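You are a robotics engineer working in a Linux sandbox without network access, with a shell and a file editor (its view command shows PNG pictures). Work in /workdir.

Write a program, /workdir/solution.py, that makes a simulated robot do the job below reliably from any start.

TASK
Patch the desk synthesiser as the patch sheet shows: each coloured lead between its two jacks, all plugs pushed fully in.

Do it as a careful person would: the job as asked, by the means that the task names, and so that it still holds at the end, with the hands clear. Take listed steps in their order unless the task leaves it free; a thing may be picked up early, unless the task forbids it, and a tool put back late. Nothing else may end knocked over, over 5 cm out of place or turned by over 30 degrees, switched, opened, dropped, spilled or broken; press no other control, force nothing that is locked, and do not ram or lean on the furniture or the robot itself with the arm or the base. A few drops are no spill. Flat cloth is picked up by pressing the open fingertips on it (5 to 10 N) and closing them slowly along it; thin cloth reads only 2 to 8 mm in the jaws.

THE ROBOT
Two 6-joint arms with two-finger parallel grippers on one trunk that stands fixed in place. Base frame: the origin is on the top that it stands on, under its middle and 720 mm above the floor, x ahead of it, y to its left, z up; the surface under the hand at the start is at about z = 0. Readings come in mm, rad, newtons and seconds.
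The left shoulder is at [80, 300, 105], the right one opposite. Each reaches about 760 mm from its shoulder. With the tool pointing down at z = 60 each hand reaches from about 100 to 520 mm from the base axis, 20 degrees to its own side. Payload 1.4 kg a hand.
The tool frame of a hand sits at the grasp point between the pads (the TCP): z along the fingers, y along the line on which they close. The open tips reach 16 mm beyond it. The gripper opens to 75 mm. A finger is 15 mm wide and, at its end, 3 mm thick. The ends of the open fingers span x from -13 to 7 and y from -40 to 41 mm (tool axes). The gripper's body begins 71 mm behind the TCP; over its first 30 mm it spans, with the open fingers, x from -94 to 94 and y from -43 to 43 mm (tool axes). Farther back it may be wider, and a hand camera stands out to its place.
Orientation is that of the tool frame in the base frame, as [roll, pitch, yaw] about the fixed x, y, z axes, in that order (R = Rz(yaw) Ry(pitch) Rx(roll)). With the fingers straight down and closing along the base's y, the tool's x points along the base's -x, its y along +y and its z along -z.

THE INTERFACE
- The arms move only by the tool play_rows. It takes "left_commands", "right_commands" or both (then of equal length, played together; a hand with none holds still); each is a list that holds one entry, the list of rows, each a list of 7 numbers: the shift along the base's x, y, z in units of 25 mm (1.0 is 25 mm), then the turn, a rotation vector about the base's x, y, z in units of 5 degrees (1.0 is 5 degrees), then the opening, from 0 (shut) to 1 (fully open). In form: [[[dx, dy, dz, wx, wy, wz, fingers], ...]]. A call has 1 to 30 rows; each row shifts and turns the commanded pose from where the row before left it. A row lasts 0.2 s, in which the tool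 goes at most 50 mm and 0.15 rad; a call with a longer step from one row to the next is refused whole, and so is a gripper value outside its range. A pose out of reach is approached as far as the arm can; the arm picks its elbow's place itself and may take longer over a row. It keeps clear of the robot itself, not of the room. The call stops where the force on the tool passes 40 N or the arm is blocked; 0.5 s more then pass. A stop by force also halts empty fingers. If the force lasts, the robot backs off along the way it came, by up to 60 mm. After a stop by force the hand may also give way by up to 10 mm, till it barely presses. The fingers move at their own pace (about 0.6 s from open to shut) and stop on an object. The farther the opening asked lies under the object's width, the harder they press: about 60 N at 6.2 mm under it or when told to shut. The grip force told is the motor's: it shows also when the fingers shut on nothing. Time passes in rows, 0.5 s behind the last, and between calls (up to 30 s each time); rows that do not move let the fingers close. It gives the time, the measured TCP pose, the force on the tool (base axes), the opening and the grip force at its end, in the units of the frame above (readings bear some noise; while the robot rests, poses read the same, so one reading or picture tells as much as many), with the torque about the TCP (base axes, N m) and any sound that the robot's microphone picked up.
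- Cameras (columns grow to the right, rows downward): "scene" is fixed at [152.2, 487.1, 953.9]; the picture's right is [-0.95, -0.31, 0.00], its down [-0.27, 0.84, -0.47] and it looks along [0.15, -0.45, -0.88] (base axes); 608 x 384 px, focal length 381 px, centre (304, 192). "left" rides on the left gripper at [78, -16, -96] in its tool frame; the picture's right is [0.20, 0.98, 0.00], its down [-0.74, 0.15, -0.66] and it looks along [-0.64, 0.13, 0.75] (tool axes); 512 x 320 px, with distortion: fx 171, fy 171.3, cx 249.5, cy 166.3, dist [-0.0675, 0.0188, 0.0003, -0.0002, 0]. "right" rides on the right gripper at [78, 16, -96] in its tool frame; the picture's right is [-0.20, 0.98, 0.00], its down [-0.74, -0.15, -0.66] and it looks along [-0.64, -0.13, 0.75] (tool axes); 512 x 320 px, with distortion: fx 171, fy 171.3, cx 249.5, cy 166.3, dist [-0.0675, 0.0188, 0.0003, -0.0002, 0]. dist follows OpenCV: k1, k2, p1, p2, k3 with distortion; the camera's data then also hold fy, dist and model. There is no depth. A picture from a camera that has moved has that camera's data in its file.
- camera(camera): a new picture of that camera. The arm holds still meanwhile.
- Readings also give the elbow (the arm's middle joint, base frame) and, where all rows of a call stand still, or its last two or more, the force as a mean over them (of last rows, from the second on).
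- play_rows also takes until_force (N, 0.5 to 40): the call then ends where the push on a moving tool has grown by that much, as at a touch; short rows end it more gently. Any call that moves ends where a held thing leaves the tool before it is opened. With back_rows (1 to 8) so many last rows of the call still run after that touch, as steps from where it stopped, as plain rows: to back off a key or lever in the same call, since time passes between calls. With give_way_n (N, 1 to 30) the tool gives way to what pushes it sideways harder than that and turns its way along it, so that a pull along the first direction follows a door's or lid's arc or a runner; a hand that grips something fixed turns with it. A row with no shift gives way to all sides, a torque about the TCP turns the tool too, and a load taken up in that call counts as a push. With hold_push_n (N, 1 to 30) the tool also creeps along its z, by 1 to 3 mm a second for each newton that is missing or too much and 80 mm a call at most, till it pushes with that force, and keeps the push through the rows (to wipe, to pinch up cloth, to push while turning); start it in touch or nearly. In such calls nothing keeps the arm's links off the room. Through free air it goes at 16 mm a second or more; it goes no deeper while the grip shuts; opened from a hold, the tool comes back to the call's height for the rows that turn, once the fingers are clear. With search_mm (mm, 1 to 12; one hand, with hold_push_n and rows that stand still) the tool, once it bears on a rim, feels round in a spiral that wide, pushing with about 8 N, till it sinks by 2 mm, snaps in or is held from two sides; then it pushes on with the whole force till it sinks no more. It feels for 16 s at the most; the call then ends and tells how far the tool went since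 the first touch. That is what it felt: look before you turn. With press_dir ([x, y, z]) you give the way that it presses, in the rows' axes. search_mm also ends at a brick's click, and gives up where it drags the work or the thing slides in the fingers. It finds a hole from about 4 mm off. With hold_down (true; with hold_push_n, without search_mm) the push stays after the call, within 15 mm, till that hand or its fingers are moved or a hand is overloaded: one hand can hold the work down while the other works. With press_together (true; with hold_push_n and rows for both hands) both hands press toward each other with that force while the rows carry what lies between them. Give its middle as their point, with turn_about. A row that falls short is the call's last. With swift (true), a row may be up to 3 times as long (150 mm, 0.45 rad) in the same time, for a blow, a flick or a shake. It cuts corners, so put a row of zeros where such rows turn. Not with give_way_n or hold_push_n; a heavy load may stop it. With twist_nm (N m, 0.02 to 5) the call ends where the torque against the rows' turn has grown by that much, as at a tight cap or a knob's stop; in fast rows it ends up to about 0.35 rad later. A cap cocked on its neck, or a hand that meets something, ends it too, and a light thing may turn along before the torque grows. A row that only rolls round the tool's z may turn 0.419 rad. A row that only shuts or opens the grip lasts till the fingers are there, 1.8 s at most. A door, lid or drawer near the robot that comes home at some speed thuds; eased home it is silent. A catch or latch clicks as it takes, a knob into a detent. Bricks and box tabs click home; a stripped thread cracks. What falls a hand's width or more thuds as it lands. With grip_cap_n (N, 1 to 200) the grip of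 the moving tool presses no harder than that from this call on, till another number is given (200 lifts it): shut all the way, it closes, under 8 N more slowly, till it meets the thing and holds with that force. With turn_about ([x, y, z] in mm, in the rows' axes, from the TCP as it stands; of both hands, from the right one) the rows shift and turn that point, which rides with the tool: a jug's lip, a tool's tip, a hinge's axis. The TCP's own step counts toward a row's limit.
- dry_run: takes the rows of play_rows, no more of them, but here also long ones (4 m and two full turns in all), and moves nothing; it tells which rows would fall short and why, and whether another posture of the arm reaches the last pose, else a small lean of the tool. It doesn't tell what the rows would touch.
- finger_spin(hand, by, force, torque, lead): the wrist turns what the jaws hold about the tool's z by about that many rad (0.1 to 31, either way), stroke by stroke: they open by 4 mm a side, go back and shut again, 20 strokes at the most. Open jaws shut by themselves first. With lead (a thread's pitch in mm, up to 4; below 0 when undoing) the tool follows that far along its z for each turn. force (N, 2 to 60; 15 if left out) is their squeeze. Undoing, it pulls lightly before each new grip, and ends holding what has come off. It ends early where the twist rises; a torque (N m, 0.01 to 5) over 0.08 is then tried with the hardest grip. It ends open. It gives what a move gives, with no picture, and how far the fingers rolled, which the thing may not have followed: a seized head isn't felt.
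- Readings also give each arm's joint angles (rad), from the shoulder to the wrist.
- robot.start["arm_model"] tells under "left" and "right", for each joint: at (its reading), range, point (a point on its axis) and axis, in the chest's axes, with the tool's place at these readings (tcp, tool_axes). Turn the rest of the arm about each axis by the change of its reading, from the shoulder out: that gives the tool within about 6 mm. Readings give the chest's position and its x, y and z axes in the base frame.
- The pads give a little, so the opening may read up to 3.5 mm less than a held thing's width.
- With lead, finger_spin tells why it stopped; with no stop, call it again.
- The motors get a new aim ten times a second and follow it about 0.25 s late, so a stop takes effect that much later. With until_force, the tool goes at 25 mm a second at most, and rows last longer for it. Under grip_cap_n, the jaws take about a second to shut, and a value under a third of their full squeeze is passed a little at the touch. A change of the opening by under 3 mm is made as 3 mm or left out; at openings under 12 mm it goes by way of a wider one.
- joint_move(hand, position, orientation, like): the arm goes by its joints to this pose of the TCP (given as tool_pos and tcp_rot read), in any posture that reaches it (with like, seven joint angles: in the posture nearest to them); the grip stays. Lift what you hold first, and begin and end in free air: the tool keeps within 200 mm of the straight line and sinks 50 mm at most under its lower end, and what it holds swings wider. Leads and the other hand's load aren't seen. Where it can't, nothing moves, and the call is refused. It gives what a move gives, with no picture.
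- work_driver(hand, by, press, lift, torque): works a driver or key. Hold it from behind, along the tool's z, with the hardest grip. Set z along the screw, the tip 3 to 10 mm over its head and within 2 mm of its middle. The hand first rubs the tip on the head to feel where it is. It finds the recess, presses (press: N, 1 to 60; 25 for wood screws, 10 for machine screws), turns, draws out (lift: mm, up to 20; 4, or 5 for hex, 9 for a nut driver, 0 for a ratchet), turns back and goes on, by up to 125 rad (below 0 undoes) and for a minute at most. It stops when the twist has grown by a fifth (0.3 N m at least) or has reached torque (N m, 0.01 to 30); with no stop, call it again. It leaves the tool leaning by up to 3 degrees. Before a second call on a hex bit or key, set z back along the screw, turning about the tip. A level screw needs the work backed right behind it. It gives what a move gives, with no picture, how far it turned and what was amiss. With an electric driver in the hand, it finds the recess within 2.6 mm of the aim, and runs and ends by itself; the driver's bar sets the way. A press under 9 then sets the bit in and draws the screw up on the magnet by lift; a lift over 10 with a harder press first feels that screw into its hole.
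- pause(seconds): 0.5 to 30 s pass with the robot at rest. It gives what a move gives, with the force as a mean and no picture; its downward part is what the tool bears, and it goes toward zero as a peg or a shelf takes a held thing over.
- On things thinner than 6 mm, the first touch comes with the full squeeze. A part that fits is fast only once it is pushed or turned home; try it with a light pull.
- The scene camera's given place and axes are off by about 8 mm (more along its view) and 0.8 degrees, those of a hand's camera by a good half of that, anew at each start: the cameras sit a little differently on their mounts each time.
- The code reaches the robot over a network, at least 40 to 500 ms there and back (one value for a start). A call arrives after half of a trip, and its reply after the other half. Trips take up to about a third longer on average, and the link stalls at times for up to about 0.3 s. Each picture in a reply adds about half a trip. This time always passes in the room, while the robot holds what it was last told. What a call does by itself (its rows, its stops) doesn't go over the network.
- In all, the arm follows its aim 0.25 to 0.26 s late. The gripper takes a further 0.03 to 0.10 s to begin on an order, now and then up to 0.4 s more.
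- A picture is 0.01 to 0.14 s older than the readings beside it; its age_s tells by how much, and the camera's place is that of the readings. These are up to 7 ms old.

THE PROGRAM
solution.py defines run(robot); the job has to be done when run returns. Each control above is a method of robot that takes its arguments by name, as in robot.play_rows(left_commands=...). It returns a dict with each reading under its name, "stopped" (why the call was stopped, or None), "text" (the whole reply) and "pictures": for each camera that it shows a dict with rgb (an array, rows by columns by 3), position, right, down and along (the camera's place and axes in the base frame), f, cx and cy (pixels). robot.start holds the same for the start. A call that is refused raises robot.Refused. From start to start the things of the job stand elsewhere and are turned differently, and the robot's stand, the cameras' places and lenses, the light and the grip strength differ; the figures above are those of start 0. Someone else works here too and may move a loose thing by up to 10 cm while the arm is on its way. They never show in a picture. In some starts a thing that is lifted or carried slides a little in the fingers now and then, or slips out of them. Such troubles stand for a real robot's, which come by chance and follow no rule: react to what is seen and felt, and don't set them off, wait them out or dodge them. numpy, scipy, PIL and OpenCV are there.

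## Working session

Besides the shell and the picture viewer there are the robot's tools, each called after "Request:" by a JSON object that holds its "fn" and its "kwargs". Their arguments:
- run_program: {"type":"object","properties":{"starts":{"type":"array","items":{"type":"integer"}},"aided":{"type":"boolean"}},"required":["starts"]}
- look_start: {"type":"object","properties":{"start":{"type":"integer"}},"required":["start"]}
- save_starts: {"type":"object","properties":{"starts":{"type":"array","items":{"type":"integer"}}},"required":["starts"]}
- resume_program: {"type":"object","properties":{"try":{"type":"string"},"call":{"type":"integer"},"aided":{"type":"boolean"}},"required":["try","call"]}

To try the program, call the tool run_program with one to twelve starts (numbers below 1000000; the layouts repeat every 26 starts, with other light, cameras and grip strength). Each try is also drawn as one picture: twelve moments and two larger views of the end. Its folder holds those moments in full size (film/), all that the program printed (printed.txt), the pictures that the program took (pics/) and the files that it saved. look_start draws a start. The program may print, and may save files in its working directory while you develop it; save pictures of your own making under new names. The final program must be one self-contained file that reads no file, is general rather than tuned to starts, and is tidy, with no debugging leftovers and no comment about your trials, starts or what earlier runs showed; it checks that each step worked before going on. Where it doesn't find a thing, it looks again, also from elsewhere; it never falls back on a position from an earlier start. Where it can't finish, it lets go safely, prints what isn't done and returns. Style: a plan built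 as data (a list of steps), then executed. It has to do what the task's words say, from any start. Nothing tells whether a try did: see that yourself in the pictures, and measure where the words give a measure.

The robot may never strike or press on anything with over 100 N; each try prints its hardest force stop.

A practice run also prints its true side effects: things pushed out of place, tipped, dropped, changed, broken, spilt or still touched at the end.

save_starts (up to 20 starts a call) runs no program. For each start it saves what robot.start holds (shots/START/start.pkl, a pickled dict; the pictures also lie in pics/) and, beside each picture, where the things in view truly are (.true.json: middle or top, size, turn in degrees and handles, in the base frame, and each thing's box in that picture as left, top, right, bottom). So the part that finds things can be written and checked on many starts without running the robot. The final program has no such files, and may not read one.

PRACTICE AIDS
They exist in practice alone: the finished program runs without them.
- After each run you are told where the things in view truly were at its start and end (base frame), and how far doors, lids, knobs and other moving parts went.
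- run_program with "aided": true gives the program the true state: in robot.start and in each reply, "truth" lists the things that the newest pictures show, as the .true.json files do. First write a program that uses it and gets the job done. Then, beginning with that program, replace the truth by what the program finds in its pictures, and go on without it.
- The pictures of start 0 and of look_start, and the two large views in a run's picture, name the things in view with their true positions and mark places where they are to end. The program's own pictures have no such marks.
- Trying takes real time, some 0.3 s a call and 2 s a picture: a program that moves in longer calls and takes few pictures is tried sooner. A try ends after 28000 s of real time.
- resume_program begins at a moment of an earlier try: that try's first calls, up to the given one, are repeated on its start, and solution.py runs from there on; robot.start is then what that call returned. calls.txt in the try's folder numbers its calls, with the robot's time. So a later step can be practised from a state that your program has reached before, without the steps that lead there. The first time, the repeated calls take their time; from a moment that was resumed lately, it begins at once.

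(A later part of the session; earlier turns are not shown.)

```bash
cd /workdir; sed -n 250,500p src/80_job.py
```

```text
        """Places for a held plug at which its cord trails behind it, with the heading that the cord favours."""
        tether = self.tether(plug.colour)
        bend = carry(plug.place, (-CORD_BEND, 0, 0))
        if tether is not None:
            bend = (here + tether) / 2 - CORD_BEND * self.panel[:3, 0]
        elif math.dist(bend[:2], here[:2]) > CORD_BEND:
            bend = here + CORD_BEND * unit(bend - here)
        own_y = carry(inverse(self.panel), here)[1]
        spots = []
        for x, y in product(range(-190, 111, 30), range(-330, 331, 30)):
            point = carry(self.panel, (x, y, PLUG_RADIUS))
            if (self.case_distance(point) > 65 and math.dist(point[:2], bend[:2]) > 0.6 * CORD_BEND
                    and (x < -60 or y * own_y > CASE_HALF_WIDTH ** 2)
                    and (tether is None or math.dist(point, tether) < CORD_SPAN)):
                natural = heading_of(point - bend)
                for turn in (0, 25, -25, 50, -50, 80, -80):
                    cost = (abs(turn) / 25 + abs(wrap(natural + turn)) / 60 + math.dist(point, here) / 150
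                            + sum(apart(place, pose(None, point)) < 40 for place, _ in self.tried))
                    spots.append((cost, lying(*point[:2], natural + turn), lying(*point[:2], natural)))
        return sorted(spots, key=lambda spot: spot[0])

    def lay_down(self, arm, plug, held, jack):
        """Lays a held plug on a clear spot from which a hand can take it straight to its jack."""
        takers = [Grasp(other, False, LEAN, 0) for other in self.arms if self.jack_for(other, jack) is not None]
        usable = []
        for cost, place, natural in self.laying_spots((arm.tool @ held)[:3, 3], plug):
            tool = place @ inverse(held)
            if len(usable) == 12 or cost > 12:
                break
            if self.clearance(tool, GRIP_OPENING) > 10 and arm.reaches(tool, at_height(tool, CARRY_HEIGHT)) and any(
                    min(self.grasp_gap(place, grasp), self.grasp_gap(natural, grasp)) > 15 for grasp in takers):
                usable.append((cost, place, tool))
        if not usable:
            raise Trouble(f"there is no spot to lay the {plug.colour} plug down")
        self.carry_to(arm, plug.colour, usable[0][2])
        sighting = arm.look()
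        picture = PlugPicture(sighting.view)
        area = np.stack(np.broadcast_arrays(np.arange(-30.0, 30, 2)[:, None], np.arange(-22.0, 23, 2), -4.0), -1)
        _, place, tool = min(usable, key=lambda spot: spot[0] + 30 * picture.cords(sighting.camera, carry(spot[1], area)).mean())
        dbg('lay',place[:2,3],heading_of(place[:3,0]))
        arm.travel(at_height(tool, CARRY_HEIGHT), moved(tool, (0, 0, 25)), step=20)
        arm.shift(moved(tool, (0, 0, -1)))
        arm.grip(GRIP_OPENING)
        arm.travel(moved(tool, (0, 0, HOVER)), step=15)
        self.loose.insert(0, Plug(plug.colour, place, 0, 0))

    # Inserting.

    def check_hold(self, arm, colour, held, view):
        """The plug's place in the fingers as the picture shows it, or None where it has slid too far."""
        local = inverse(arm.mount) @ held
        upward = np.cross(unit(local[:3, 3]), local[:3, 1])
        values, score = PlugPicture(view).fit(colour, lambda values: moved(local, values @ [upward, local[:3, 1]]),
                                              np.zeros(2), (1.5, 1), np.array([3, 0.7]))
        fitted = held @ pose(None, (values[0] / (upward @ local[:3, 0]), 0, 0))
        dbg('hold',values,score,arm.opening)
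        note('hold',held=held,fit=fitted,mount=arm.mount,tool=arm.tool,colour=colour)
        return fitted if score > 0.6 and abs(values[0]) < 3.5 and abs(values[1]) < 1.5 else None

    def release(self, insertion):
        """Eases off, opens and lifts the fingers clear of the plug."""
        arm = insertion.arm
        insertion.ease()
        arm.grip(PANEL_OPENING)
        arm.travel(insertion.clear_of(arm.tool), at_height(insertion.goal(-STAND_OFF), CARRY_HEIGHT), step=15)

    def insert(self, arm, colour, held, jack):
        """Takes the held plug to its jack and pushes it in. Tells whether it got in."""
        insertion = Insertion(arm, held, jack, self.jack_roll(arm, jack), self.panel)
        self.carry_to(arm, colour, insertion.goal(-STAND_OFF))
        _, insertion.panel = self.sight_panel(arm)
        above = at_height(insertion.goal(-STAND_OFF), CARRY_HEIGHT)
        arm.travel(*[above] * (apart(above, arm.tool) > 15), insertion.goal(-STAND_OFF), step=15)
        sighting, insertion.panel = self.sight_panel(arm)
        insertion.held = self.check_hold(arm, colour, held, sighting.view)
        misses = []
        while insertion.held is not None and len(misses) < POKES:
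            if not insertion.poke(likeliest_hole(misses)):
                _, panel = self.sight_panel(arm)
                dbg('stuck',insertion.tip(panel))
                if insertion.tip(panel)[0] < 5.5:
                    insertion.meet_panel(panel)
                    misses.append((insertion.aside, insertion.tip(panel)[1:]))
                    insertion.ease(-7)
                    continue
                insertion.push_home()
            self.seated[jack] = colour
            self.release(insertion)
            return True
        return False

    def grip_in_jack(self, arm, jack, out):
        """Grips the plug that stands so far (mm) out of a jack."""
        insertion = Insertion(arm, USUAL_HOLD, jack, self.jack_roll(arm, jack), self.panel)
        self.look_at_jack(arm, jack, 0)
        _, insertion.panel = self.sight_panel(arm)
        arm.travel(insertion.clear_of(insertion.goal(PIN_LENGTH - out)), step=15)
        _, insertion.panel = self.sight_panel(arm)
        for _ in range(2):
            arm.shift(insertion.goal(PIN_LENGTH - out))
        arm.grip(0)
        arm.note_slack()
        _, insertion.panel = self.sight_panel(arm)
        insertion.held = between_fingers(inverse(arm.tool) @ insertion.panel @ jack_place(jack, PIN_LENGTH - out))
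        dbg('gripped',arm.opening,insertion.held[:3,3],USUAL_HOLD[:3,3])
        if not 9 < arm.opening < 13:
            self.release(insertion)
            raise Trouble(f"the fingers missed the plug in {JACK_NAMES[jack]}")
        return insertion

    def reseat(self, jack, out):
        """Pushes home a plug that stands out of its jack."""
        insertion = self.grip_in_jack(self.arm_for(jack), jack, out)
        insertion.push_home()
        self.release(insertion)

    def unplug(self, arm, jack, out):
        """Takes a plug out of a jack. Gives its place in the tool frame."""
        insertion = self.grip_in_jack(arm, jack, out)
        if not insertion.pull_out():
            self.release(insertion)
            raise Trouble(f"the plug didn't come out of {JACK_NAMES[jack]}")
        del self.seated[jack]
        self.home.discard(jack)
        return insertion.held

    # Checking.

    def arm_for(self, jack):
        arms = [arm for arm in self.arms if self.jack_roll(arm, jack) is not None]
        if not arms:
            raise Trouble(f"no hand reaches {JACK_NAMES[jack]}")
        return max(arms, key=lambda arm: arm.outward * carry(self.panel, jack_point(jack))[1])

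    def look_at_jack(self, arm, jack, aside):
        """Brings the hand above the jack, or so far (mm) to the arm's own side of that."""
        self.use(arm)
        self.rise(arm, CARRY_HEIGHT)
        place = jack_place(jack, -STAND_OFF, self.jack_roll(arm, jack), (arm.outward * aside, 0))
        goal = at_height(self.panel @ place @ inverse(USUAL_HOLD), CARRY_HEIGHT)
        arm.fingers = PANEL_OPENING
        if apart(goal, arm.tool) > 10 and arm.reaches(goal):
            arm.travel(goal)

    def seating(self, picture, panel, jack):
        """How far (mm) the jack's plug stands out: infinite if it is gone, None if the picture doesn't tell."""
        colour = self.seated[jack]

        def placing(values):
            return panel @ jack_place(jack, PIN_LENGTH - values[0], 0, (values[1], 0))

        fits = [picture.fit(colour, placing, np.array([out, 0.0]), (3, 1), np.array([10, 1])) for out in (0, 8)]
        values, score = max(fits, key=lambda fit: fit[1])
        dbg('seating',jack,values,score)
        if score > 0.78 and abs(values[1]) < 3:
            return values[0]
        body = carry(placing((0, 0)), np.stack(np.broadcast_arrays(np.arange(-13.0, 0)[:, None], np.arange(-4.0, 5), 0.0), -1))
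        own, shown = picture.view.sample(picture.maps[colour], body)
        return math.inf if shown.all() and own.mean() < 0.15 else None

    def inspect(self, arm, jacks):
        """What one picture from where the hand is tells of the jacks' plugs."""
        sighting, panel = self.sight_panel(arm)
        picture = PlugPicture(sighting.view)
        return [self.seating(picture, inverse(sighting.camera) @ panel, jack) for jack in jacks]

    def stands_out(self, jack):
        """Looks at a jack's plug, from more sides where needed. Gives what seating gives."""
        arm = self.busy if self.jack_roll(self.busy, jack) is not None else self.arm_for(jack)
        verdicts = []
        for aside in (0, 40, -30):
            self.look_at_jack(arm, jack, aside)
            verdicts += self.inspect(arm, [jack])
            if verdicts[-1] not in (None, math.inf):
                return verdicts[-1]
        return math.inf if verdicts.count(math.inf) > 1 else None

    def check_all(self):
        """Looks along the panel and forgets that a plug is home where it doesn't look so."""
        for first in range(0, len(JACK_NAMES), 3):
            jacks = [jack for jack in range(first, first + 3) if jack in self.home]
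            if jacks:
                arm = self.arm_for(first + 1)
                self.look_at_jack(arm, first + 1, 0)
                self.home -= {jack for jack, out in zip(jacks, self.inspect(arm, jacks)) if out is None or out > HOME_WITHIN}

    def fetch(self, colour, jack):
        """Takes a plug off the desk and puts it into a jack, or else lays it down where it is easier to take."""
        known = [plug for plug in self.loose if plug.colour == colour and plug.score > SURE_SCORE]
        plug, grasp, target = self.choose(known, jack) or self.search(colour, jack)
        dbg('take',colour,plug.place[:2,3],heading_of(plug.place[:3,0]),grasp.arm.side,grasp[1:],target)
        held = self.pick(plug, grasp)
        if held is not None:
            self.lift(grasp.arm, plug)
            if target is None or not self.insert(grasp.arm, colour, held, target):
                self.lay_down(grasp.arm, plug, held, jack)

    def take_over(self, spare, out, jack):
        """Moves a plug from a spare jack to its own."""
        arm, colour = self.arm_for(jack), self.seated[spare]
        held = self.unplug(arm, spare, out)
        plug = Plug(colour, arm.tool @ held, 0, 0)
        if not self.insert(arm, colour, held, jack):
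            self.lay_down(arm, plug, held, jack)

    def connect(self, colour, jack):
        """Looks and acts in turn until a plug of the colour is seen to be home in the jack."""
        for _ in range(8):
            spares = [other for other in self.seated if self.seated[other] == colour and other not in self.patch[colour]]
            now = next((other for other in [jack] + spares if other in self.seated), None)
            out = math.inf if now is None else self.stands_out(now)
            if out == math.inf:
                self.seated.pop(now, None)
                self.fetch(colour, jack)
            elif now != jack:
                self.take_over(now, out or 0, jack)
            elif out is None or out > HOME_WITHIN:
                self.reseat(jack, out or 0)
            else:
                self.home.add(jack)
                return
        raise Trouble(f"the {colour} plug didn't go into {JACK_NAMES[jack]}")

    def let_go(self):
        self.troubled = False
        for arm in self.arms:
            if arm.fingers < GRIP_OPENING / 2:
                arm.grip(GRIP_OPENING)
            self.rise(arm, CARRY_HEIGHT)

    def connections(self):
        """The colours and jacks in a good order: leads that lie on top or before the panel first."""
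        def rank(colour):
            plugs = [plug for plug in self.loose if plug.colour == colour]
            before = [carry(inverse(self.panel), plug.place[:3, 3]) - (-100, 0, 0) for plug in plugs]
            return (sum(max(plug.clutter - 0.08, 0) for plug in plugs) * 10 + 2 - len(plugs)
                    + min((np.linalg.norm(point) for point in before), default=0) / 500)

        order = []
        for colour in sorted(self.patch, key=rank):
            side = sum(carry(inverse(self.panel), plug.place[:3, 3])[1] for plug in self.loose if plug.colour == colour)
            order += [(colour, jack) for jack in sorted(self.patch[colour], reverse=bool(side < 0))]
        return [(colour, jack) for colour, jack in order if jack not in self.home]
```

```bash
cd /workdir; cat src/30_fingers.py src/40_plugs.py src/45_sheet.py src/50_chain.py
```

```text
# ---------------------------------------------------------------- the fingers in their own camera

FULL_OPENING = 75.0


def fingertip(side, opening):
    """The corner of a finger's end that its camera sees outermost (tool frame)."""
    return np.array([5.5, side * (opening / 2 + 1.4), 15.5])


def find_fingertip(view, mount, side, opening):
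    """The pixel of a fingertip that stands dark against something bright, or None."""
    zoom, reach = 4, 22
    tip = fingertip(side, opening)
    guess, beyond = view.project(carry(inverse(mount), [tip, tip + (0, -side * 1.5, 10)]))
    outward = unit(beyond - guess)
    corner = np.round(guess).astype(int) - reach
    patch = view.rgb[corner[1]:corner[1] + 2 * reach, corner[0]:corner[0] + 2 * reach].max(-1).astype(np.float32)
    dark, bright = np.percentile(patch, (3, 70))
    if bright < 2 * dark + 30:
        return None
    patch = cv2.resize(patch, None, fx=zoom, fy=zoom, interpolation=cv2.INTER_CUBIC)
    labels, _ = ndimage.label(patch < dark + 0.55 * (bright - dark))
    finger = labels == 1 + np.argmax(np.bincount(labels.ravel())[1:])
    pixels = (np.argwhere(finger)[:, ::-1] + 0.5) / zoom - 0.5 + corner
    along = pixels @ outward
    end = pixels[along > along.max() - 2.5].mean(0)
    end += outward * (along.max() - end @ outward)
    return end if np.abs(end - guess).max() < reach - 3 else None
# ---------------------------------------------------------------- plugs in a picture
# Plug frame: origin in the middle of the plug, x toward the pin's tip.

HUES = {"red": (-30, 9), "orange": (9, 29), "yellow": (29, 80), "green": (88, 168), "blue": (180, 262)}
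PLUG_RADIUS, PLUG_SHOULDER, PLUG_TIP = 6.0, 11.5, 25.5
PLUG_PROFILE = ((-60, 2), (-25.5, 2), (-25, 2.5), (-13.5, 4), (-13, PLUG_RADIUS), (PLUG_SHOULDER, PLUG_RADIUS))
ALONG, ACROSS = np.meshgrid(np.arange(-42.0, 33), np.arange(-11.0, 12))

DISC = cv2.getStructuringElement(cv2.MORPH_ELLIPSE, (7, 7))

Plug = namedtuple("Plug", "colour place score clutter")


def hue_and_strength(rgb, white):
    """Hue (degrees), chroma and saturation, with the given colour taken as neutral."""
    balanced = (rgb * (white.mean() / white)).astype(np.float32)
    hue = (cv2.cvtColor(balanced, cv2.COLOR_RGB2HSV)[..., 0] + 60) % 360 - 60
    chroma = np.ptp(balanced, axis=-1)
    return hue, chroma, chroma / (balanced.max(-1) + 8)


def colour_maps(view):
    """For each lead's colour, how surely (0 to 1) each pixel has it. The desk near the camera counts as neutral."""
    rgb = blur(view.rgb.astype(np.float32), 0.6)
    near = rgb[:len(rgb) * 2 // 5].reshape(-1, 3) + 1
    plain = near[(np.ptp(near, axis=1) < 0.4 * near.max(1)) & (near.max(1) < 190)]
    white = np.median(plain[plain.sum(1) >= np.median(plain.sum(1))], 0) if len(plain) > 500 else np.ones(3)
    hue, chroma, strength = hue_and_strength(rgb, white)
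    maps = {}
    for colour, (low, high) in HUES.items():
        faint, full = (0.33, 0.62) if high < 90 else (0.14, 0.4)
        inside = ramp(np.minimum(hue - low, high - hue), -2.5, 2.5)
        share = chroma / (cv2.dilate(chroma * inside, DISC) + 1)
        maps[colour] = inside * np.minimum(ramp(strength, faint, full), ramp(share, 0.2, 0.62))
    return maps


@lru_cache(None)
def plug_outline(slant, pixel):
    """The plug's silhouette on the plane through its axis, and each cell's weight.

    slant is the cotangent of the angle between the axis and the line of sight, pixel a pixel's size (mm).
    """
    stations = np.arange(-60, PLUG_SHOULDER + 0.1, 0.5)
    radii = np.interp(stations, *np.transpose(PLUG_PROFILE))
    stretch = math.hypot(1, slant)
    along = (ALONG[..., None] - stations) / (radii * slant + 0.3)
    across = ACROSS[..., None] / (radii + 0.3)
    reach = np.hypot(along, across) + 1e-6
    slope = np.hypot(along * stretch / (radii * slant + 0.3), across / (radii + 0.3)) / reach + 1e-6
    gap = ((reach - 1) / slope).min(-1)
    weight = (gap < 3 + pixel) * np.clip((ALONG + 36 + 3 * slant) / 14, 0, 1)
    return 1 / (1 + np.exp(np.clip(gap / (0.35 * pixel), -30, 30))), weight


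def plug_match(view, image, hidden, place):
    """How well (up to 1) a colour's map shows a plug's outline at a place in the camera's frame.

    The second figure also asks that the body is thicker than a cord and that the lead ends there.
    """
    centre, axis = place[:3, 3], place[:3, 0]
    sight = unit(centre)
    side = np.cross(axis, sight)
    sine = max(np.linalg.norm(side), 0.3)
    pixel = np.linalg.norm(centre) * sight[2] ** 1.3 / view.focal[0] if sight[2] > 0.2 else 3
    model, weight = plug_outline(round(20 * math.sqrt(1 - sine ** 2) / sine) / 20, max(round(4 * pixel), 2) / 4)
    points = centre + ALONG[..., None] * axis + ACROSS[..., None] * unit(side)
    seen, shown = view.sample(image, points)
    seen = seen * shown
    covered = view.sample(hidden, points)[0]
    weight = weight * (1 - 0.7 * covered)
    weight = (weight / weight.sum()).ravel()
    model_part, seen_part = model.ravel() - weight @ model.ravel(), seen.ravel() - weight @ seen.ravel()
    match = weight @ (model_part * seen_part) / math.sqrt(weight @ model_part ** 2 * (weight @ seen_part ** 2 + 0.01))
    body = (seen + covered * model)[2:-2, (ALONG[0] > -11) & (ALONG[0] < 9)].sum(0).mean()
    beyond = seen[3:-3, ALONG[0] > PLUG_SHOULDER].sum(0).min()
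    return match, match - 0.3 * beyond / max(body, 5) - 0.04 * max(10 - body, 0)


def lying(x, y, heading):
    """The place of a plug that lies on the desk."""
    angle = math.radians(heading)
    return pose([[math.cos(angle), -math.sin(angle), 0], [math.sin(angle), math.cos(angle), 0], [0, 0, 1]],
                (x, y, PLUG_RADIUS))


def climb(score, start, steps):
    """The values near the start that give the highest score."""
    start, steps = np.array(start, float), np.array(steps, float)
    best = minimize(lambda scaled: -score(start + scaled * steps), np.zeros(len(start)), method="Nelder-Mead",
                    options={"initial_simplex": np.vstack([np.zeros(len(start)), np.eye(len(start))]) - 0.25,
                             "xatol": 0.08, "fatol": 1e-3, "maxfev": 120})
    return start + best.x * steps


class PlugPicture:
    """A picture, sorted by the leads' colours."""

    def __init__(self, view):
        self.view, self.maps = view, colour_maps(view)
        self.coloured = np.minimum(sum(self.maps.values()), 1)
        self.others = {colour: np.maximum(self.coloured - image, 0) for colour, image in self.maps.items()}

    def match(self, colour, place):
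        return plug_match(self.view, self.maps[colour], self.others[colour], place)

    def fit(self, colour, placing, start, steps, doubt=np.inf):
        """The values of placing(values), a place in the camera's frame, that suit the picture, and their score."""
        def score(values):
            return self.match(colour, placing(values))[0] - 0.003 * np.sum(((values - start) / doubt) ** 2)

        values = climb(score, start, steps)
        return values, self.match(colour, placing(values))[1]

    def fit_lying(self, colour, camera, guess):
        """The plug that lies near a guess (x, y, heading), with how much cord is on and beside it."""
        to_camera = inverse(camera)
        values, score = self.fit(colour, lambda values: to_camera @ lying(*values), np.array(guess), (3, 3, 8))
        local = to_camera @ lying(*values)
        beside = np.stack(np.broadcast_arrays(np.arange(-18.0, 8)[:, None], np.r_[-19:-10, 11:20], 0.0), -1)
        above = np.stack(np.broadcast_arrays(np.arange(-16.0, 20)[:, None], np.arange(-5.0, 6), 5.0), -1)
        clutter = (self.view.sample(self.coloured, carry(local, beside))[0].mean()
                   + 2 * self.view.sample(self.others[colour], carry(local, above))[0].mean())
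        return Plug(colour, lying(*values), score, float(clutter))

    def cords(self, camera, points):
        """How much each point of a grid on the desk is covered by leads. Unseen points count as a little covered."""
        covered, shown = self.view.sample(self.coloured, carry(inverse(camera), points))
        return np.where(shown, covered, 0.05)

    def find(self, camera, colours, middle, reach):
        """The plugs of the given colours that lie on the desk within reach (mm) of a place, best first."""
        cell, to_camera = 2.0, inverse(camera)
        steps = np.arange(-reach - 20, reach + 20, cell)
        desk = np.stack(np.broadcast_arrays(middle[0] + steps[:, None], middle[1] + steps, PLUG_RADIUS), -1)
        near = np.linalg.norm(desk - camera[:3, 3], axis=-1) < min(430, 3.2 * camera[2, 3])
        near &= np.linalg.norm(desk[..., :2] - middle[:2], axis=-1) < reach
        plugs = []
        for colour in colours:
            top, shown = self.view.sample(self.maps[colour], carry(to_camera, desk))
            thick = (blur(top * shown, 4.5 / cell) - 1.1 * blur(top * shown, 14 / cell)) * near
            peaks = np.argwhere((thick == ndimage.maximum_filter(thick, 7)) & (thick > 0.2))
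            for peak in sorted(peaks, key=lambda peak: -thick[tuple(peak)])[:12]:
                guesses = [(*carry(lying(*desk[tuple(peak)][:2], heading), (ahead, 0, 0))[:2], heading)
                           for heading in range(-180, 180, 15) for ahead in (-4, 4)]
                scores = [self.match(colour, to_camera @ lying(*guess))[0] for guess in guesses]
                if max(scores) > 0.5:
                    ranked = [guesses[index] for index in np.argsort(scores)[::-1]]
                    turned = next(guess for guess in ranked if abs(wrap(guess[2] - ranked[0][2])) > 90)
                    plugs += [self.fit_lying(colour, camera, guess) for guess in (ranked[0], turned)]
        kept = []
        for plug in sorted(plugs, key=lambda plug: -plug.score):
            if plug.score > 0.65 and all(apart(plug.place, other.place) > (11 if plug.colour == other.colour else 7)
                                         for other in kept):
                kept.append(plug)
        return kept
# ---------------------------------------------------------------- the patch sheet

SHEET_LEAN, SHEET_BEHIND, DIAGRAM_UP = 28.0, 190.0, 193.0
UNUSED = "unused"


def usual_sheet(panel):
    """Where to start looking for the diagram: on a sheet that leans behind the case, facing the robot."""
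    lean = Rotation.from_euler("y", SHEET_LEAN, degrees=True).as_matrix()
    return pose(lean, carry(panel, (SHEET_BEHIND, 0, 0))) @ pose(None, (0, 0, DIAGRAM_UP))


def read_diagram(view, camera):
    """For each jack of the diagram the colour of its dot, UNUSED, or None where that isn't clear."""
    rgb = view.rgb.astype(np.float32) + 3
    patch = np.stack(np.broadcast_arrays(0.0, np.arange(-2.0, 3)[:, None], np.arange(-2.0, 3)), -1)
    readings = []
    for index in range(len(JACK_NAMES)):
        samples = [view.sample(rgb, carry(inverse(camera), jack_point(index) + offset + patch * size))
                   for offset, size in (((0, 0, 0), 1), ((0, 10.5, 3), 0.4), ((0, -10.5, 3), 0.4))]
        dot, left, right = (np.median(values, (0, 1)) for values, _ in samples)
        paper = (left + right) / 2
        hue, _, strength = (value.item() for value in hue_and_strength(dot[None, None], paper))
        if not all(shown.all() for _, shown in samples) or abs(math.log(left.sum() / right.sum())) > 1:
            readings.append(None)
        elif strength > 0.33:
            readings.append(next((colour for colour, (low, high) in HUES.items() if low < hue < high), None))
        else:
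            readings.append(UNUSED if strength < 0.15 and dot.sum() > 0.75 * min(left.sum(), right.sum()) else None)
    return readings


def agreed_patch(readings):
    """The two jacks of each colour, once the readings agree on every jack. Else None."""
    jacks = {}
    for index, votes in enumerate(zip(*readings)):
        ranked = Counter(vote for vote in votes if vote).most_common() + [(None, 0)] * 2
        if ranked[0][1] < ranked[1][1] + 2:
            return None
        jacks.setdefault(ranked[0][0], []).append(index)
    jacks.pop(UNUSED, None)
    return jacks if jacks and all(len(pair) == 2 for pair in jacks.values()) else None
# ---------------------------------------------------------------- an arm's joints

JOINT_STIFFNESS = np.array([80e3, 80e3, 80e3, 10e3, 10e3, 10e3])  # N mm per rad


class Chain:
    """The kinematics of one arm."""

    def __init__(self, model, chest):
        self.used = [index for index, (low, high) in enumerate(model["range"]) if high > low]
        self.rest = np.array(model["at"])[self.used]
        self.limits = np.array(model["range"])[self.used].T
        self.points = carry(chest, np.array(model["point"])[self.used])
        self.axes = unit(np.array(model["axis"])[self.used]) @ chest[:3, :3].T
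        self.tool = chest @ pose(Rotation.from_matrix(np.array(model["tool_axes"]).T).as_matrix(), model["tcp"])

    def place(self, joints):
        """The tool's pose, and a point and the direction of each joint's axis."""
        link, points, axes = np.eye(4), [], []
        for point, axis, angle in zip(self.points, self.axes, joints - self.rest):
            points.append(carry(link, point))
            axes.append(link[:3, :3] @ axis)
            turn = cv2.Rodrigues(axis * angle)[0]
            link = link @ pose(turn, point - turn @ point)
        return link @ self.tool, np.array(points), np.array(axes)

    def forward(self, joints):
        return self.place(joints)[0]

    def torques(self, joints, force, at):
        """The joint torques that go with a force through a point (base frame)."""
        _, points, axes = self.place(joints)
        return np.sum(axes * np.cross(at - points, force), 1)

    def weight(self, joints):
        """Roughly the torque (N m) that the links' weight puts on each joint."""
        tool, points, axes = self.place(joints)
        centres = np.array([points[0], (points[1] + points[2]) / 2, (points[2] + points[3]) / 2,
                            points[4], points[5], carry(tool, (0, 0, -90))])
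        masses = np.triu(np.tile([0, 1.4, 1.0, 0.45, 0.4, 0.7], (6, 1)))
        levers = masses @ centres - masses.sum(1)[:, None] * points
        return np.sum(axes * np.cross(levers, (0, 0, -9.81e-3)), 1)

    def solve(self, goal, joints):
        """The joint angles near the given ones that reach the goal, or None."""
        joints = np.array(joints)
        for _ in range(30):
            tool, points, axes = self.place(joints)
            error = np.r_[goal[:3, 3] - tool[:3, 3], 200 * turn_between(tool, goal)]
            if np.abs(error).max() < 0.02:
                return joints
            jacobian = np.vstack([np.cross(axes, tool[:3, 3] - points).T, 200 * axes.T])
            step = np.linalg.solve(jacobian.T @ jacobian + 4 * np.eye(6), jacobian.T @ error)
            joints += step / max(1, np.abs(step).max() / 0.4)
        return None

    def room(self, joints):
        """How far (rad) a posture is from the joints' limits and from a stretched elbow."""
        if joints is None:
            return -1.0
        return min((joints - self.limits[0]).min(), (self.limits[1] - joints).min(), (joints[2] - 0.45) / 2)
```

```bash
cd /workdir; cat lib.py; for f in exp/stats.py exp/first.sh exp/rows.py exp/tr.py exp/multi.py exp/layouts.py exp/offline.py; do echo "#### $f"; cat $f; done; ls runs | tail -30
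```

```text
import glob, time
for f in sorted(glob.glob('/workdir/src/*.py')): exec(compile(open(f).read(),f,'exec'))
from mont import *
#### exp/stats.py
import sys,re,glob; sys.path.insert(0,'/workdir')
from lib import *
for d in sorted(glob.glob(f'/workdir/runs/{sys.argv[1]}*')):
    run=d.split('/')[-1]; L=log(run); out=[]; syn=None
    lim=int(sys.argv[2]) if len(sys.argv)>2 else 10**6
    def synth(i):
        s=[t for t in L[i][2].get('truth') or [] if 'synth' in t['name']]
        return np.array([*s[0]['centre'][:2],s[0]['yaw']*3.5]) if s else None
    for line in open(d+'/dbg.txt'):
        m=re.match(r'\[(\d+)\] (\w+)(.*)',line)
        if not m: continue
        i,w,rest=int(m[1]),m[2],m[3]
        if i>lim: break
        nums=[float(x) for x in re.findall(r'-?\d+\.?\d*',rest)]
        if w=='take': out.append('\n  %d %s%s%s:'%(i,rest.split()[0][0],rest.split()[-1],'L' if 'left' in rest else 'R'))
        if w=='hold': out.append('h(%.1f,%.1f,%.2f)'%tuple(nums[:3]))
        if w=='press' and nums[1]>0:
            a,b=synth(i-1),synth(i); mv=0 if a is None or b is None else np.linalg.norm(a-b)
            out.append('%s%.0fN'%('SNAP' if 'snap' in rest else 'p',-nums[5])+('(slid%.0f)'%mv if mv>1.5 else ''))
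        if w=='stuck': out.append('[%.1f,%.1f,%.1f]'%tuple(nums[:3]))
        if w=='lay': out.append('LAY(%d)'%nums[2])
        if w=='hoist': out.append('HOIST')
        if w=='gripped': out.append('GRIP')
        if w=='seating' and not(-2<nums[1]<2.5 and nums[3]>.78): out.append('s%d(%.1f,%.2f)'%(nums[0],nums[1],nums[3]))
        if w=='PRINT' and 'calls' not in rest: out.append('!'+rest.split(': ',1)[-1][:46].strip()+'!')
    text=' '.join(out).split('\n')
    plain=[t for t in text if re.fullmatch(r'\s*\d+ \w+: h\([^)]*\) (p\d+N \[[^\]]*\] )?SNAP\d+N\s*',t)]
    print(run,'plain',len(plain),'of which first poke',sum('[' not in t for t in plain)); print('\n'.join(t[:330] for t in text if t not in plain and t.strip()))
#### exp/first.sh
#!/bin/bash
# first.sh run from to
awk -v a=$2 -v b=$3 '{n=substr($1,2,length($1)-2)+0; if(n>=a&&n<=b) print}' /workdir/runs/$1/dbg.txt | grep -v -E "${4:- cal |aimed}" | sed -E 's/  +/ /g; s/\[ /[/g' | cut -c1-170
#### exp/rows.py
import sys; sys.path.insert(0,'/workdir')
from lib import *
np.set_printoptions(linewidth=200,suppress=True,precision=2)
L=log(sys.argv[1]+'/' if 0 else sys.argv[1])
for i in range(int(sys.argv[2]),int(sys.argv[3])+1):
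    n,k,r=L[i]
    if n!='play_rows': print(i,n); continue
    side=list(k)[0].split('_')[0]; rows=np.array(k[side+'_commands'][0])
    print(i,side,len(rows),'sum',rows[:,:3].sum(0)*25,rows[:,3:6].sum(0)*5,'pos',r[side+'_tool_pos'],'F',r[side+'_wrist_force'],'q',np.array(r[side+'_joint angles'])[[0,1,3,4,5,6]],r['stopped'] or '',r.get('heard') or '')
    if len(sys.argv)>4: print(np.c_[rows[:,:3]*25,rows[:,3:6]*5]); print(r['text'])
#### exp/tr.py
import sys; sys.path.insert(0,'/workdir')
from lib import *
L=log(sys.argv[1]); cols=sys.argv[2].split(',')
for i in range(int(sys.argv[3]),int(sys.argv[4])+1):
    n,k,r=L[i]
    side=k.get('camera') or list(k)[0].split('_')[0]
    print(i,n[:3],r.get(side+'_wrist_force'),r.get('heard') or '',*[(t['name'][0],*t['centre'],t['yaw'],t.get('tilt')) for t in r.get('truth') or [] if ('plug' in t['name'] or 'synth' in t['name']) and t['name'].split()[0] in cols])
#### exp/multi.py
import sys; sys.path.insert(0,'/workdir')
from lib import *
# multi.py zoom crop run:i,i run:i
f=float(sys.argv[1]); crop={'all':None,'mid':(136,60,376,260),'tip':(196,90,316,210),'wide':(76,60,436,320)}[sys.argv[2]]
ims=[]
for a in sys.argv[3:]:
    run,idx=a.split(':'); L=log(run)
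    for i in map(int,idx.split(',')):
        while L[i][0]!='camera': i-=1
        n,k,r=L[i]
        im=np.ascontiguousarray(up(r['pictures'][k['camera']],f,crop)); im=(255*(im/255.)**0.7).astype(np.uint8)
        cv2.putText(im,'%s:%d'%(run.split('start')[-1],i),(4,14),0,0.5,(255,255,0),1); ims.append(im)
save('tmp/a.png',mont(ims,max(1,min(len(ims),1540//ims[0].shape[1]))))
#### exp/layouts.py
import sys; sys.path.insert(0,'/workdir')
from lib import *
import json,glob
def things(s):
    T={}
    for f in glob.glob(f'/workdir/shots/{s}/pics/*.true.json'):
        for t in json.load(open(f))['things']: T[(t['name'],tuple(t.get('centre',t.get('top',[0]))))]=t
    return list(T.values())
if __name__=='__main__':
  ims=[]
  col={'red':(255,0,0),'yellow':(200,200,0),'blue':(0,0,255),'green':(0,160,0),'orange':(255,128,0)}
  names=set()
  for s in range(26):
    im=np.full((230,380,3),255,np.uint8)
    P=lambda x,y:(int(190-y*.3),int(225-x*.3))
    for t in things(s):
        names.add(t['name'])
        c=t['centre'];n=t['name']
        if 'plug' in n:
            a=np.radians(t['yaw']+90);d=np.array([np.cos(a),np.sin(a)])*25
            cv2.line(im,P(*(c[:2]-d)),P(*(c[:2]+d*.5)),col[n.split()[0]],3)
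        elif 'lead' in n: cv2.polylines(im,[np.array([P(*p[:2]) for p in t['corners']])],True,col[n.split()[0]],1)
        elif 'size' in t:
            a=np.radians(t['yaw']);u=np.array([np.cos(a),np.sin(a)])*t['size'][0]/2;v=np.array([-np.sin(a),np.cos(a)])*t['size'][1]/2
            cv2.polylines(im,[np.array([P(*(c[:2]+i*u+j*v)) for i,j in((1,1),(1,-1),(-1,-1),(-1,1))])],True,(0,0,0),1)
        if s in(1,2) and 'sheet' in n: print(t)
    cv2.circle(im,P(80,300),10,(0,0,0));cv2.circle(im,P(80,-300),10,(0,0,0));cv2.putText(im,str(s),(5,220),0,.6,(0,0,0))
    ims.append(im)
  save('tmp/a.png',mont(ims,4)); print(names)
#### exp/offline.py
import sys; sys.path.insert(0,'/workdir'); sys.path.insert(0,'/workdir/exp')
from lib import *
import lib
from layouts import things
class R: pass
J={'red':(0,2),'yellow':(8,1),'blue':(3,5),'green':(10,7),'orange':(11,9)}
for s in (2,6,7,10,12,24):
    rb=R(); rb.start=start(s); job=Job(rb); T=things(s)
    sy=[t for t in T if t['name']=='desk synthesiser'][0]
    job.panel=pose(about_z((sy['yaw']+180)%180-90),(*sy['centre'][:2],0))@pose(None,(-66,0,0))
    for c in J:
        P=[Plug(c,lying(*t['centre'][:2],t['yaw']+90),.95,0) for t in T if t['name']==c+' plug']
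        t=time.time(); ch=job.choose(P,J[c][0]); t=time.time()-t
        cord=np.vstack([carry(e.place,np.outer(np.arange(60,210,20),(-1,0,0))) for e in P])
        print(s,c,ch and (ch.plug.place[:2,3],ch.grasp.arm.side,ch.grasp[1:],ch.inserts,round(job.grasp_gap(ch.plug.place,ch.grasp))),'cord',round(job.case_distance(cord).min()),'%.2fs'%t,[ (job.jack_roll(job.arms[0],j),job.jack_roll(job.arms[1],j)) for j in J[c]])
        if s==24 and c=='red':
            x,y,_=carry(inverse(job.panel),ch.plug.place[:3,3]); y=max(y,292)
            print([job.arms[0].reaches(job.panel@g) for g in (hand_pose(min(x,90),y,290,0,60),hand_pose(-40,y,220,0,45),hand_pose(-55,y-30,105,0,28))])
            t=time.time(); S=job.laying_spots(ch.plug.place[:3,3],ch.plug); print(len(S),time.time()-t,[(round(a,1),b[:2,3].round(),round(heading_of(b[:3,0]))) for a,b,n in S[:5]])
006_start13
006_start4
006_start8
007_start2
008_start2
009_start2
010_start18
010_start5
011_start18
011_start24
011_start9
012_start2
013_start0
014_start2
014_start24
014_start7
015_start3
016_start3
017_start1
017_start10
017_start12
017_start18
017_start21
017_start22
017_start23
017_start24
017_start5
017_start6
017_start7
017_start9
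```

```bash
cd /workdir; python3 exp/layouts.py; cp tmp/a.png tmp/layouts.png; cat mont.py; python3 exp/stats.py 017 330 | cut -c1-260 | head -120
```

```text
{'blue patch lead', 'desk synthesiser', 'green patch lead', 'orange patch lead', 'yellow patch lead', 'red plug', 'diffuser block', 'green plug', 'orange plug', 'yellow plug', 'new capsule', 'red patch lead', 'blue plug'}
import sys,pickle,cv2,numpy as np
def mont(ims,cols):
    h=max(i.shape[0] for i in ims);w=max(i.shape[1] for i in ims)
    rows=(len(ims)+cols-1)//cols
    o=np.zeros((rows*h,cols*w,3),np.uint8)
    for k,i in enumerate(ims):
        if i.ndim==2: i=np.dstack([i]*3)
        o[k//cols*h:k//cols*h+i.shape[0],k%cols*w:k%cols*w+i.shape[1]]=i
    return o
def save(p,im): cv2.imwrite(p,im[...,::-1] if im.ndim==3 else im)
def start(s): return pickle.load(open(f'/workdir/shots/{s}/start.pkl','rb'))
def log(run): 
    import glob
    return pickle.load(open(glob.glob(f'/workdir/runs/{run}/log.pkl')[0] if '_start' in run else glob.glob(f'/workdir/runs/{run}*/log.pkl')[0],'rb'))
def pics(L): return [(i,k['camera'],r['pictures'][k['camera']]) for i,(n,k,r) in enumerate(L) if n=='camera']
def up(p,f=1,crop=None):
    im=p['rgb'][::-1,::-1]
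    if crop: im=im[crop[1]:crop[3],crop[0]:crop[2]]
    return cv2.resize(im,None,fx=f,fy=f,interpolation=cv2.INTER_CUBIC)
017_start1 plain 4 of which first poke 4
  85 o11R: h(-0.1,-0.4,0.89) !the right arm was stopped: stopped in row 22 (! 
  103 o11R: h(-1.1,-0.1,0.78) !the right arm was stopped: stopped in row 23 (! 
  126 o11R: !the right arm was stopped: stopped in row 1 (r! 
  138 o9R: !the right arm was stopped: stopped in row 5 (r! 
  147 o9R: !the right arm was stopped: stopped in row 9 (r! 
  152 o9R: !the right arm fell short of [ 339. -283.   66.! !the right arm fell short of [ 341. -279.  105.! 
  165 b3L: !the left arm fell short of [341. -11.  42.]! !the left arm fell short of [345. -11. 105.]! 
  190 b5L: !the left arm fell short of [334. -75.  40.]! !the left arm fell short of [340. -76. 105.]! 
  232 g10R: 
  255 g7R: h(3.3,0.5,0.82) p22N [2.5,2.4,1.8] p19N [6.7,0.6,-1.8] p17N !the right arm was stopped: stopped in row 6 (r! 
  314 g7R:
017_start10 plain 3 of which first poke 3
  50 b3L: h(0.0,0.2,0.75) !the left arm was stopped: stopped in row 23 (l! 
  71 b3L: !the left arm fell short of [311. 200.  40.]! !the left arm fell short of [321. 200. 105.]! 
  90 b5L: !the left arm was stopped: stopped in row 8 (le! 
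  95 b5L: !the left arm was stopped: stopped in row 7 (le! 
  101 b5L: !the left arm was stopped: stopped in row 1 (le! 
  110 r0L: h(0.7,-0.0,0.84) !the left arm was stopped: stopped in row 23 (l! 
  135 r0L: h(-0.7,0.1,0.60) !the left arm was stopped: stopped in row 24 (l! 
  156 r0L: !the left arm fell short of [229. 357. 140.]! 
  166 r2L: !the left arm was stopped: stopped in row 8 (le! 
  171 r2L: 
  178 r2L: !the left arm was stopped: stopped in row 1 (le! 
  186 r2L: 
  188 r2L: h(-0.3,0.5,0.81) !the left arm was stopped: stopped in row 22 (l! 
  267 yNoneR: LAY(-68) 
  283 y1L: h(0.6,0.1,0.81) !the left arm was stopped: stopped in row 23 (l! 
  330 y1L:
017_start12 plain 7 of which first poke 6
  50 b3L: h(-1.5,0.3,0.83) p21N [-5.2,-1.4,-4.3] p18N [1.4,-2.0,-0.2] p19N [1.4,-2.0,-2.1] SNAP17N 
  116 y8R: h(1.0,-0.1,0.90) p20N [2.2,2.9,-0.2] p20N [-0.6,3.9,3.6] p22N [-0.3,1.1,-2.9] p20N [-0.5,2.8,5.3] p20N [-0.6,1.2,3.0] LAY(120) 
  296 o11R: 
  300 o11R: 
  303 o11R: h(1.3,-0.3,0.87) p19N !the panel doesn't show! 
  323 o11R:
017_start18 plain 8 of which first poke 7
  174 o11R: h(-0.0,-0.4,0.91) SNAP16N(slid4) 
  235 y1R: h(0.8,-0.2,0.89) p17N [10.6,-0.1,-0.4] SNAP17N !The synthesiser is patched.!
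017_start21 plain 4 of which first poke 3
  60 yNoneR: LAY(6) 
  140 g10R: h(1.2,-0.1,0.89) p18N [12.8,0.4,-2.0] p18N !the right arm was stopped: stopped in row 7 (r! 
  162 g10R: h(-0.3,-0.4,0.87) p27N [1.8,7.1,2.8] p28N [-0.4,7.8,2.6] !the right arm was stopped: stopped in row 21 (! 
  193 g10R: 
  198 g10R: 
  203 g10R: !the right arm fell short of [ 289. -211.   67.! !the right arm fell short of [ 297. -217.  105.! 
  223 g7R: !the fingers closed to 1.4 mm, not on the green! !the right arm fell short of [ 287. -204.  105.! 
  241 o11R: h(0.0,-0.3,0.90) !the right arm was stopped: stopped in row 22 (! 
  260 o11R: h(0.0,0.0,0.77) p27N [1.1,-2.8,4.8] !the right arm was stopped: stopped in row 22 (! 
  285 o11R: !the right arm fell short of [ 302. -243.   72.! !the right arm fell short of [ 311. -232.  105.!
017_start22 plain 1 of which first poke 1
  91 b5R: 
  124 b5R: 
  157 b5R: 
  190 b5R: 
  223 b5R: 
  256 b5R: 
  289 b5R: 
  322 b5R: !the blue plug didn't go into FILTER IN!
017_start23 plain 7 of which first poke 7
  83 r0L: h(-1.2,0.4,0.86) SNAP15N(slid2) 
  163 b3L: h(1.5,-0.1,0.69) p20N [-2.5,-0.2,-5.6] p19N [0.5,-1.1,2.0] SNAP17N 
  221 y8R: 
  247 y1R: h(0.3,-0.3,0.83) SNAP17N !The synthesiser is patched.!
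017_start24 plain 8 of which first poke 6
  139 r0L: HOIST h(-0.0,0.1,0.85) SNAP14N(slid5) 
  163 rNoneL: LAY(36) 
  179 rNoneL: LAY(27) 
  273 y1R: !the panel doesn't show! 
  291 y1R: !the fingers closed to 0.0 mm, not on the yello! !the right hand can't reach [309. 198. 105.]! !the right hand can't reach [309. 198. 105.]! !the right hand can't reach [309. 198. 105.]! !the right hand can't reach [309. 198. 105.]! !the right hand 
017_start5 plain 7 of which first poke 5
  106 bNoneL: LAY(30) 
  122 b5L: h(-0.2,1.3,0.82) p19N [9.6,0.0,0.2] p18N p22N p26N s5(6.4,0.85) GRIP p16N p21N SNAP24N 
  157 r0L: 
  159 r0L: 
  228 o9R: h(0.0,0.6,0.84) p23N [-9.3,-1.4,-3.5] !the right arm was stopped: stopped in row 15 (! 
  262 o9R: !the fingers closed to 2.3 mm, not on the orang! 
  281 o9R: h(-3.2,-0.9,0.47) LAY(5) !the right arm was stopped: stopped in row 6 (r! 
  328 g7R:
017_start6 plain 6 of which first poke 5
  90 g10R: h(0.3,-0.2,0.71) p21N [-4.2,0.1,-4.3] p21N [-0.2,3.1,3.2] SNAP15N 
  148 b3L: HOIST h(4.0,-0.3,0.68) LAY(-117) 
  177 b3L: h(0.3,0.6,0.82) p20N [2.5,-0.4,1.0] p17N [9.6,-0.4,-0.3] SNAP15N 
  203 bNoneL: LAY(42) 
  219 bNoneL: LAY(43) 
  235 b5L: h(4.0,-0.2,0.72) LAY(-42) 
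  330 o11R:
017_start7 plain 0 of which first poke 0
  40 y8R: h(1.1,0.2,0.87) p20N [-1.2,-0.6,-2.6] p17N [1.0,1.1,3.6] SNAP13N 
  72 y1R: h(0.8,-0.2,0.83) p6N [5.8,0.2,-1.1] p4N p6N p4N !the right arm fell short of [226. 246. 105.]! s1(0.0,-0.39) s1(0.0,-0.38) s1(0.0,-0.38) 
  103 y1R: !the fingers closed to 0.0 mm, not on the yello! !the right hand can't reach [220. 241. 105.]! !the right hand can't reach [220. 241. 105.]! !the right hand can't reach [220. 241. 105.]! !the right hand can't reach [220. 241. 105.]! !the right hand 
017_start9 plain 6 of which first poke 6
  102 bNoneL: LAY(38) 
  135 g10R: h(0.7,0.0,0.82) !the right arm was stopped: stopped in row 22 (! 
  156 g10R: h(-0.7,-0.4,0.76) !the right arm was stopped: stopped in row 23 (! 
  177 g10R: !the right arm fell short of [ 281. -244.   42.! !the right arm fell short of [ 296. -241.  105.! 
  217 o11R: !the panel doesn't show! 
  232 o11R: !the panel doesn't show! 
  249 o11R: !the panel doesn't show! 
  264 o9R: h(0.2,-0.4,0.89) !the right arm was stopped: stopped in row 23 (! 
  282 o9R: 
  287 o9R: 
  292 o9R: !the right arm fell short of [ 284. -237.   66.! !the right arm fell short of [ 289. -234.  105.! 
```

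View /workdir/tmp/layouts.png

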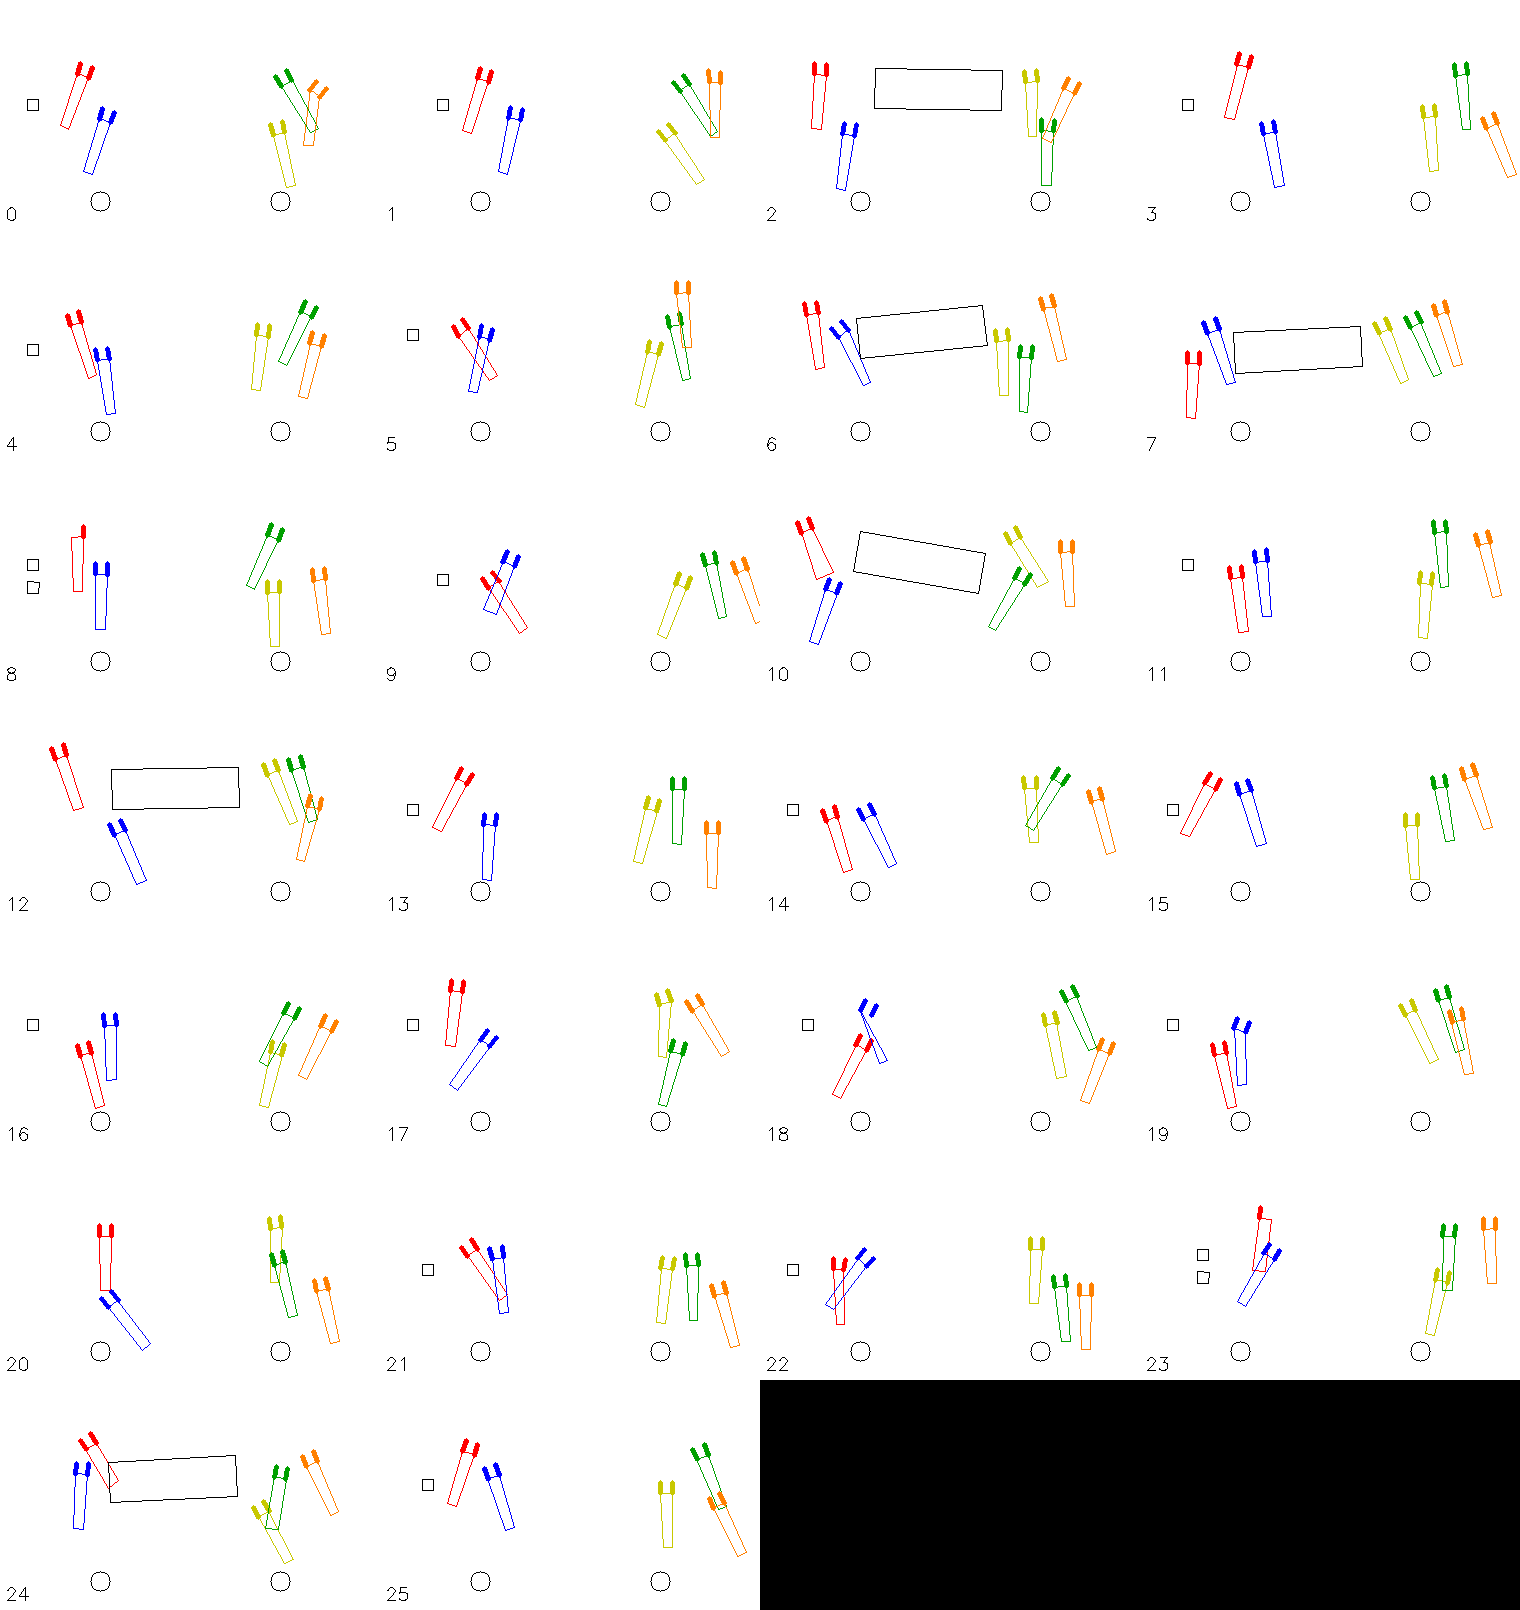

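View /workdir/start0/pics/000_scene.png

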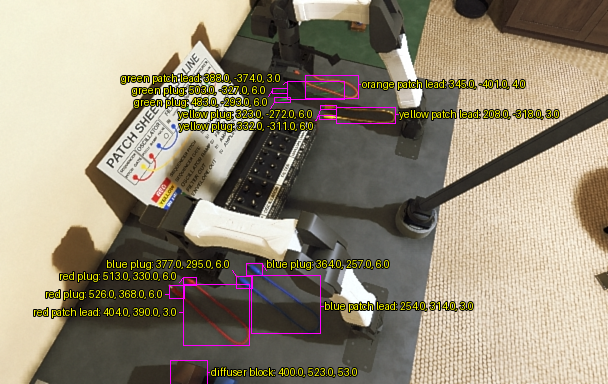

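```bash
cd /workdir; cat exp/blocked.py; python3 exp/blocked.py 2>&1 | cut -c1-220 | head -70
```

```text
import sys; sys.path.insert(0,'/workdir')
from lib import *
np.set_printoptions(linewidth=200,suppress=True,precision=3)
out=[]
for run in sys.argv[1:]:
    L=log(run)[:420]; rb=type('R',(),{})(); rb.start=L[0][2]; A={s:Arm(rb,s) for s in('left','right')}
    for i,(n,k,r) in enumerate(L):
        if n!='play_rows': continue
        side=list(k)[0].split('_')[0]; a=A[side]; aim=a.aim
        for row in k[side+'_commands'][0]:
            row=np.array(row); aim=pose(cv2.Rodrigues(np.radians(row[3:6]*5))[0]@aim[:3,:3],aim[:3,3]+row[:3]*25)
        a.take(r); d=apart(aim,a.reading); t=np.degrees(np.linalg.norm(turn_between(aim,a.reading)))
        q=a.chain.solve(aim,a.joints)
        if d>40 and (not r['stopped'] or 'blocked' in r['stopped']): out.append((d,t,run[4:],i,len(k[side+'_commands'][0]),(aim-a.reading)[:3,3].round(),None if q is None else q-a.joints,r['stopped'] and 'BLOCKED',r.get('heard')))
        a.aim=a.reading if r['stopped'] else aim
out.sort(key=lambda o:-o[1])
for o in [o for o in out if o[5][0]>0][:30]: print('%.0f %.1f'%o[:2],*o[2:])
print(len(out),np.percentile([o[0] for o in out],[10,50,90]))
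Traceback (most recent call last):
  File "/workdir/exp/blocked.py", line 18, in <module>
    print(len(out),np.percentile([o[0] for o in out],[10,50,90]))
                   ~~~~~~~~~~~~~^^^^^^^^^^^^^^^^^^^^^^^^^^^^^^^^
IndexError: index -1 is out of bounds for axis 0 with size 0
```

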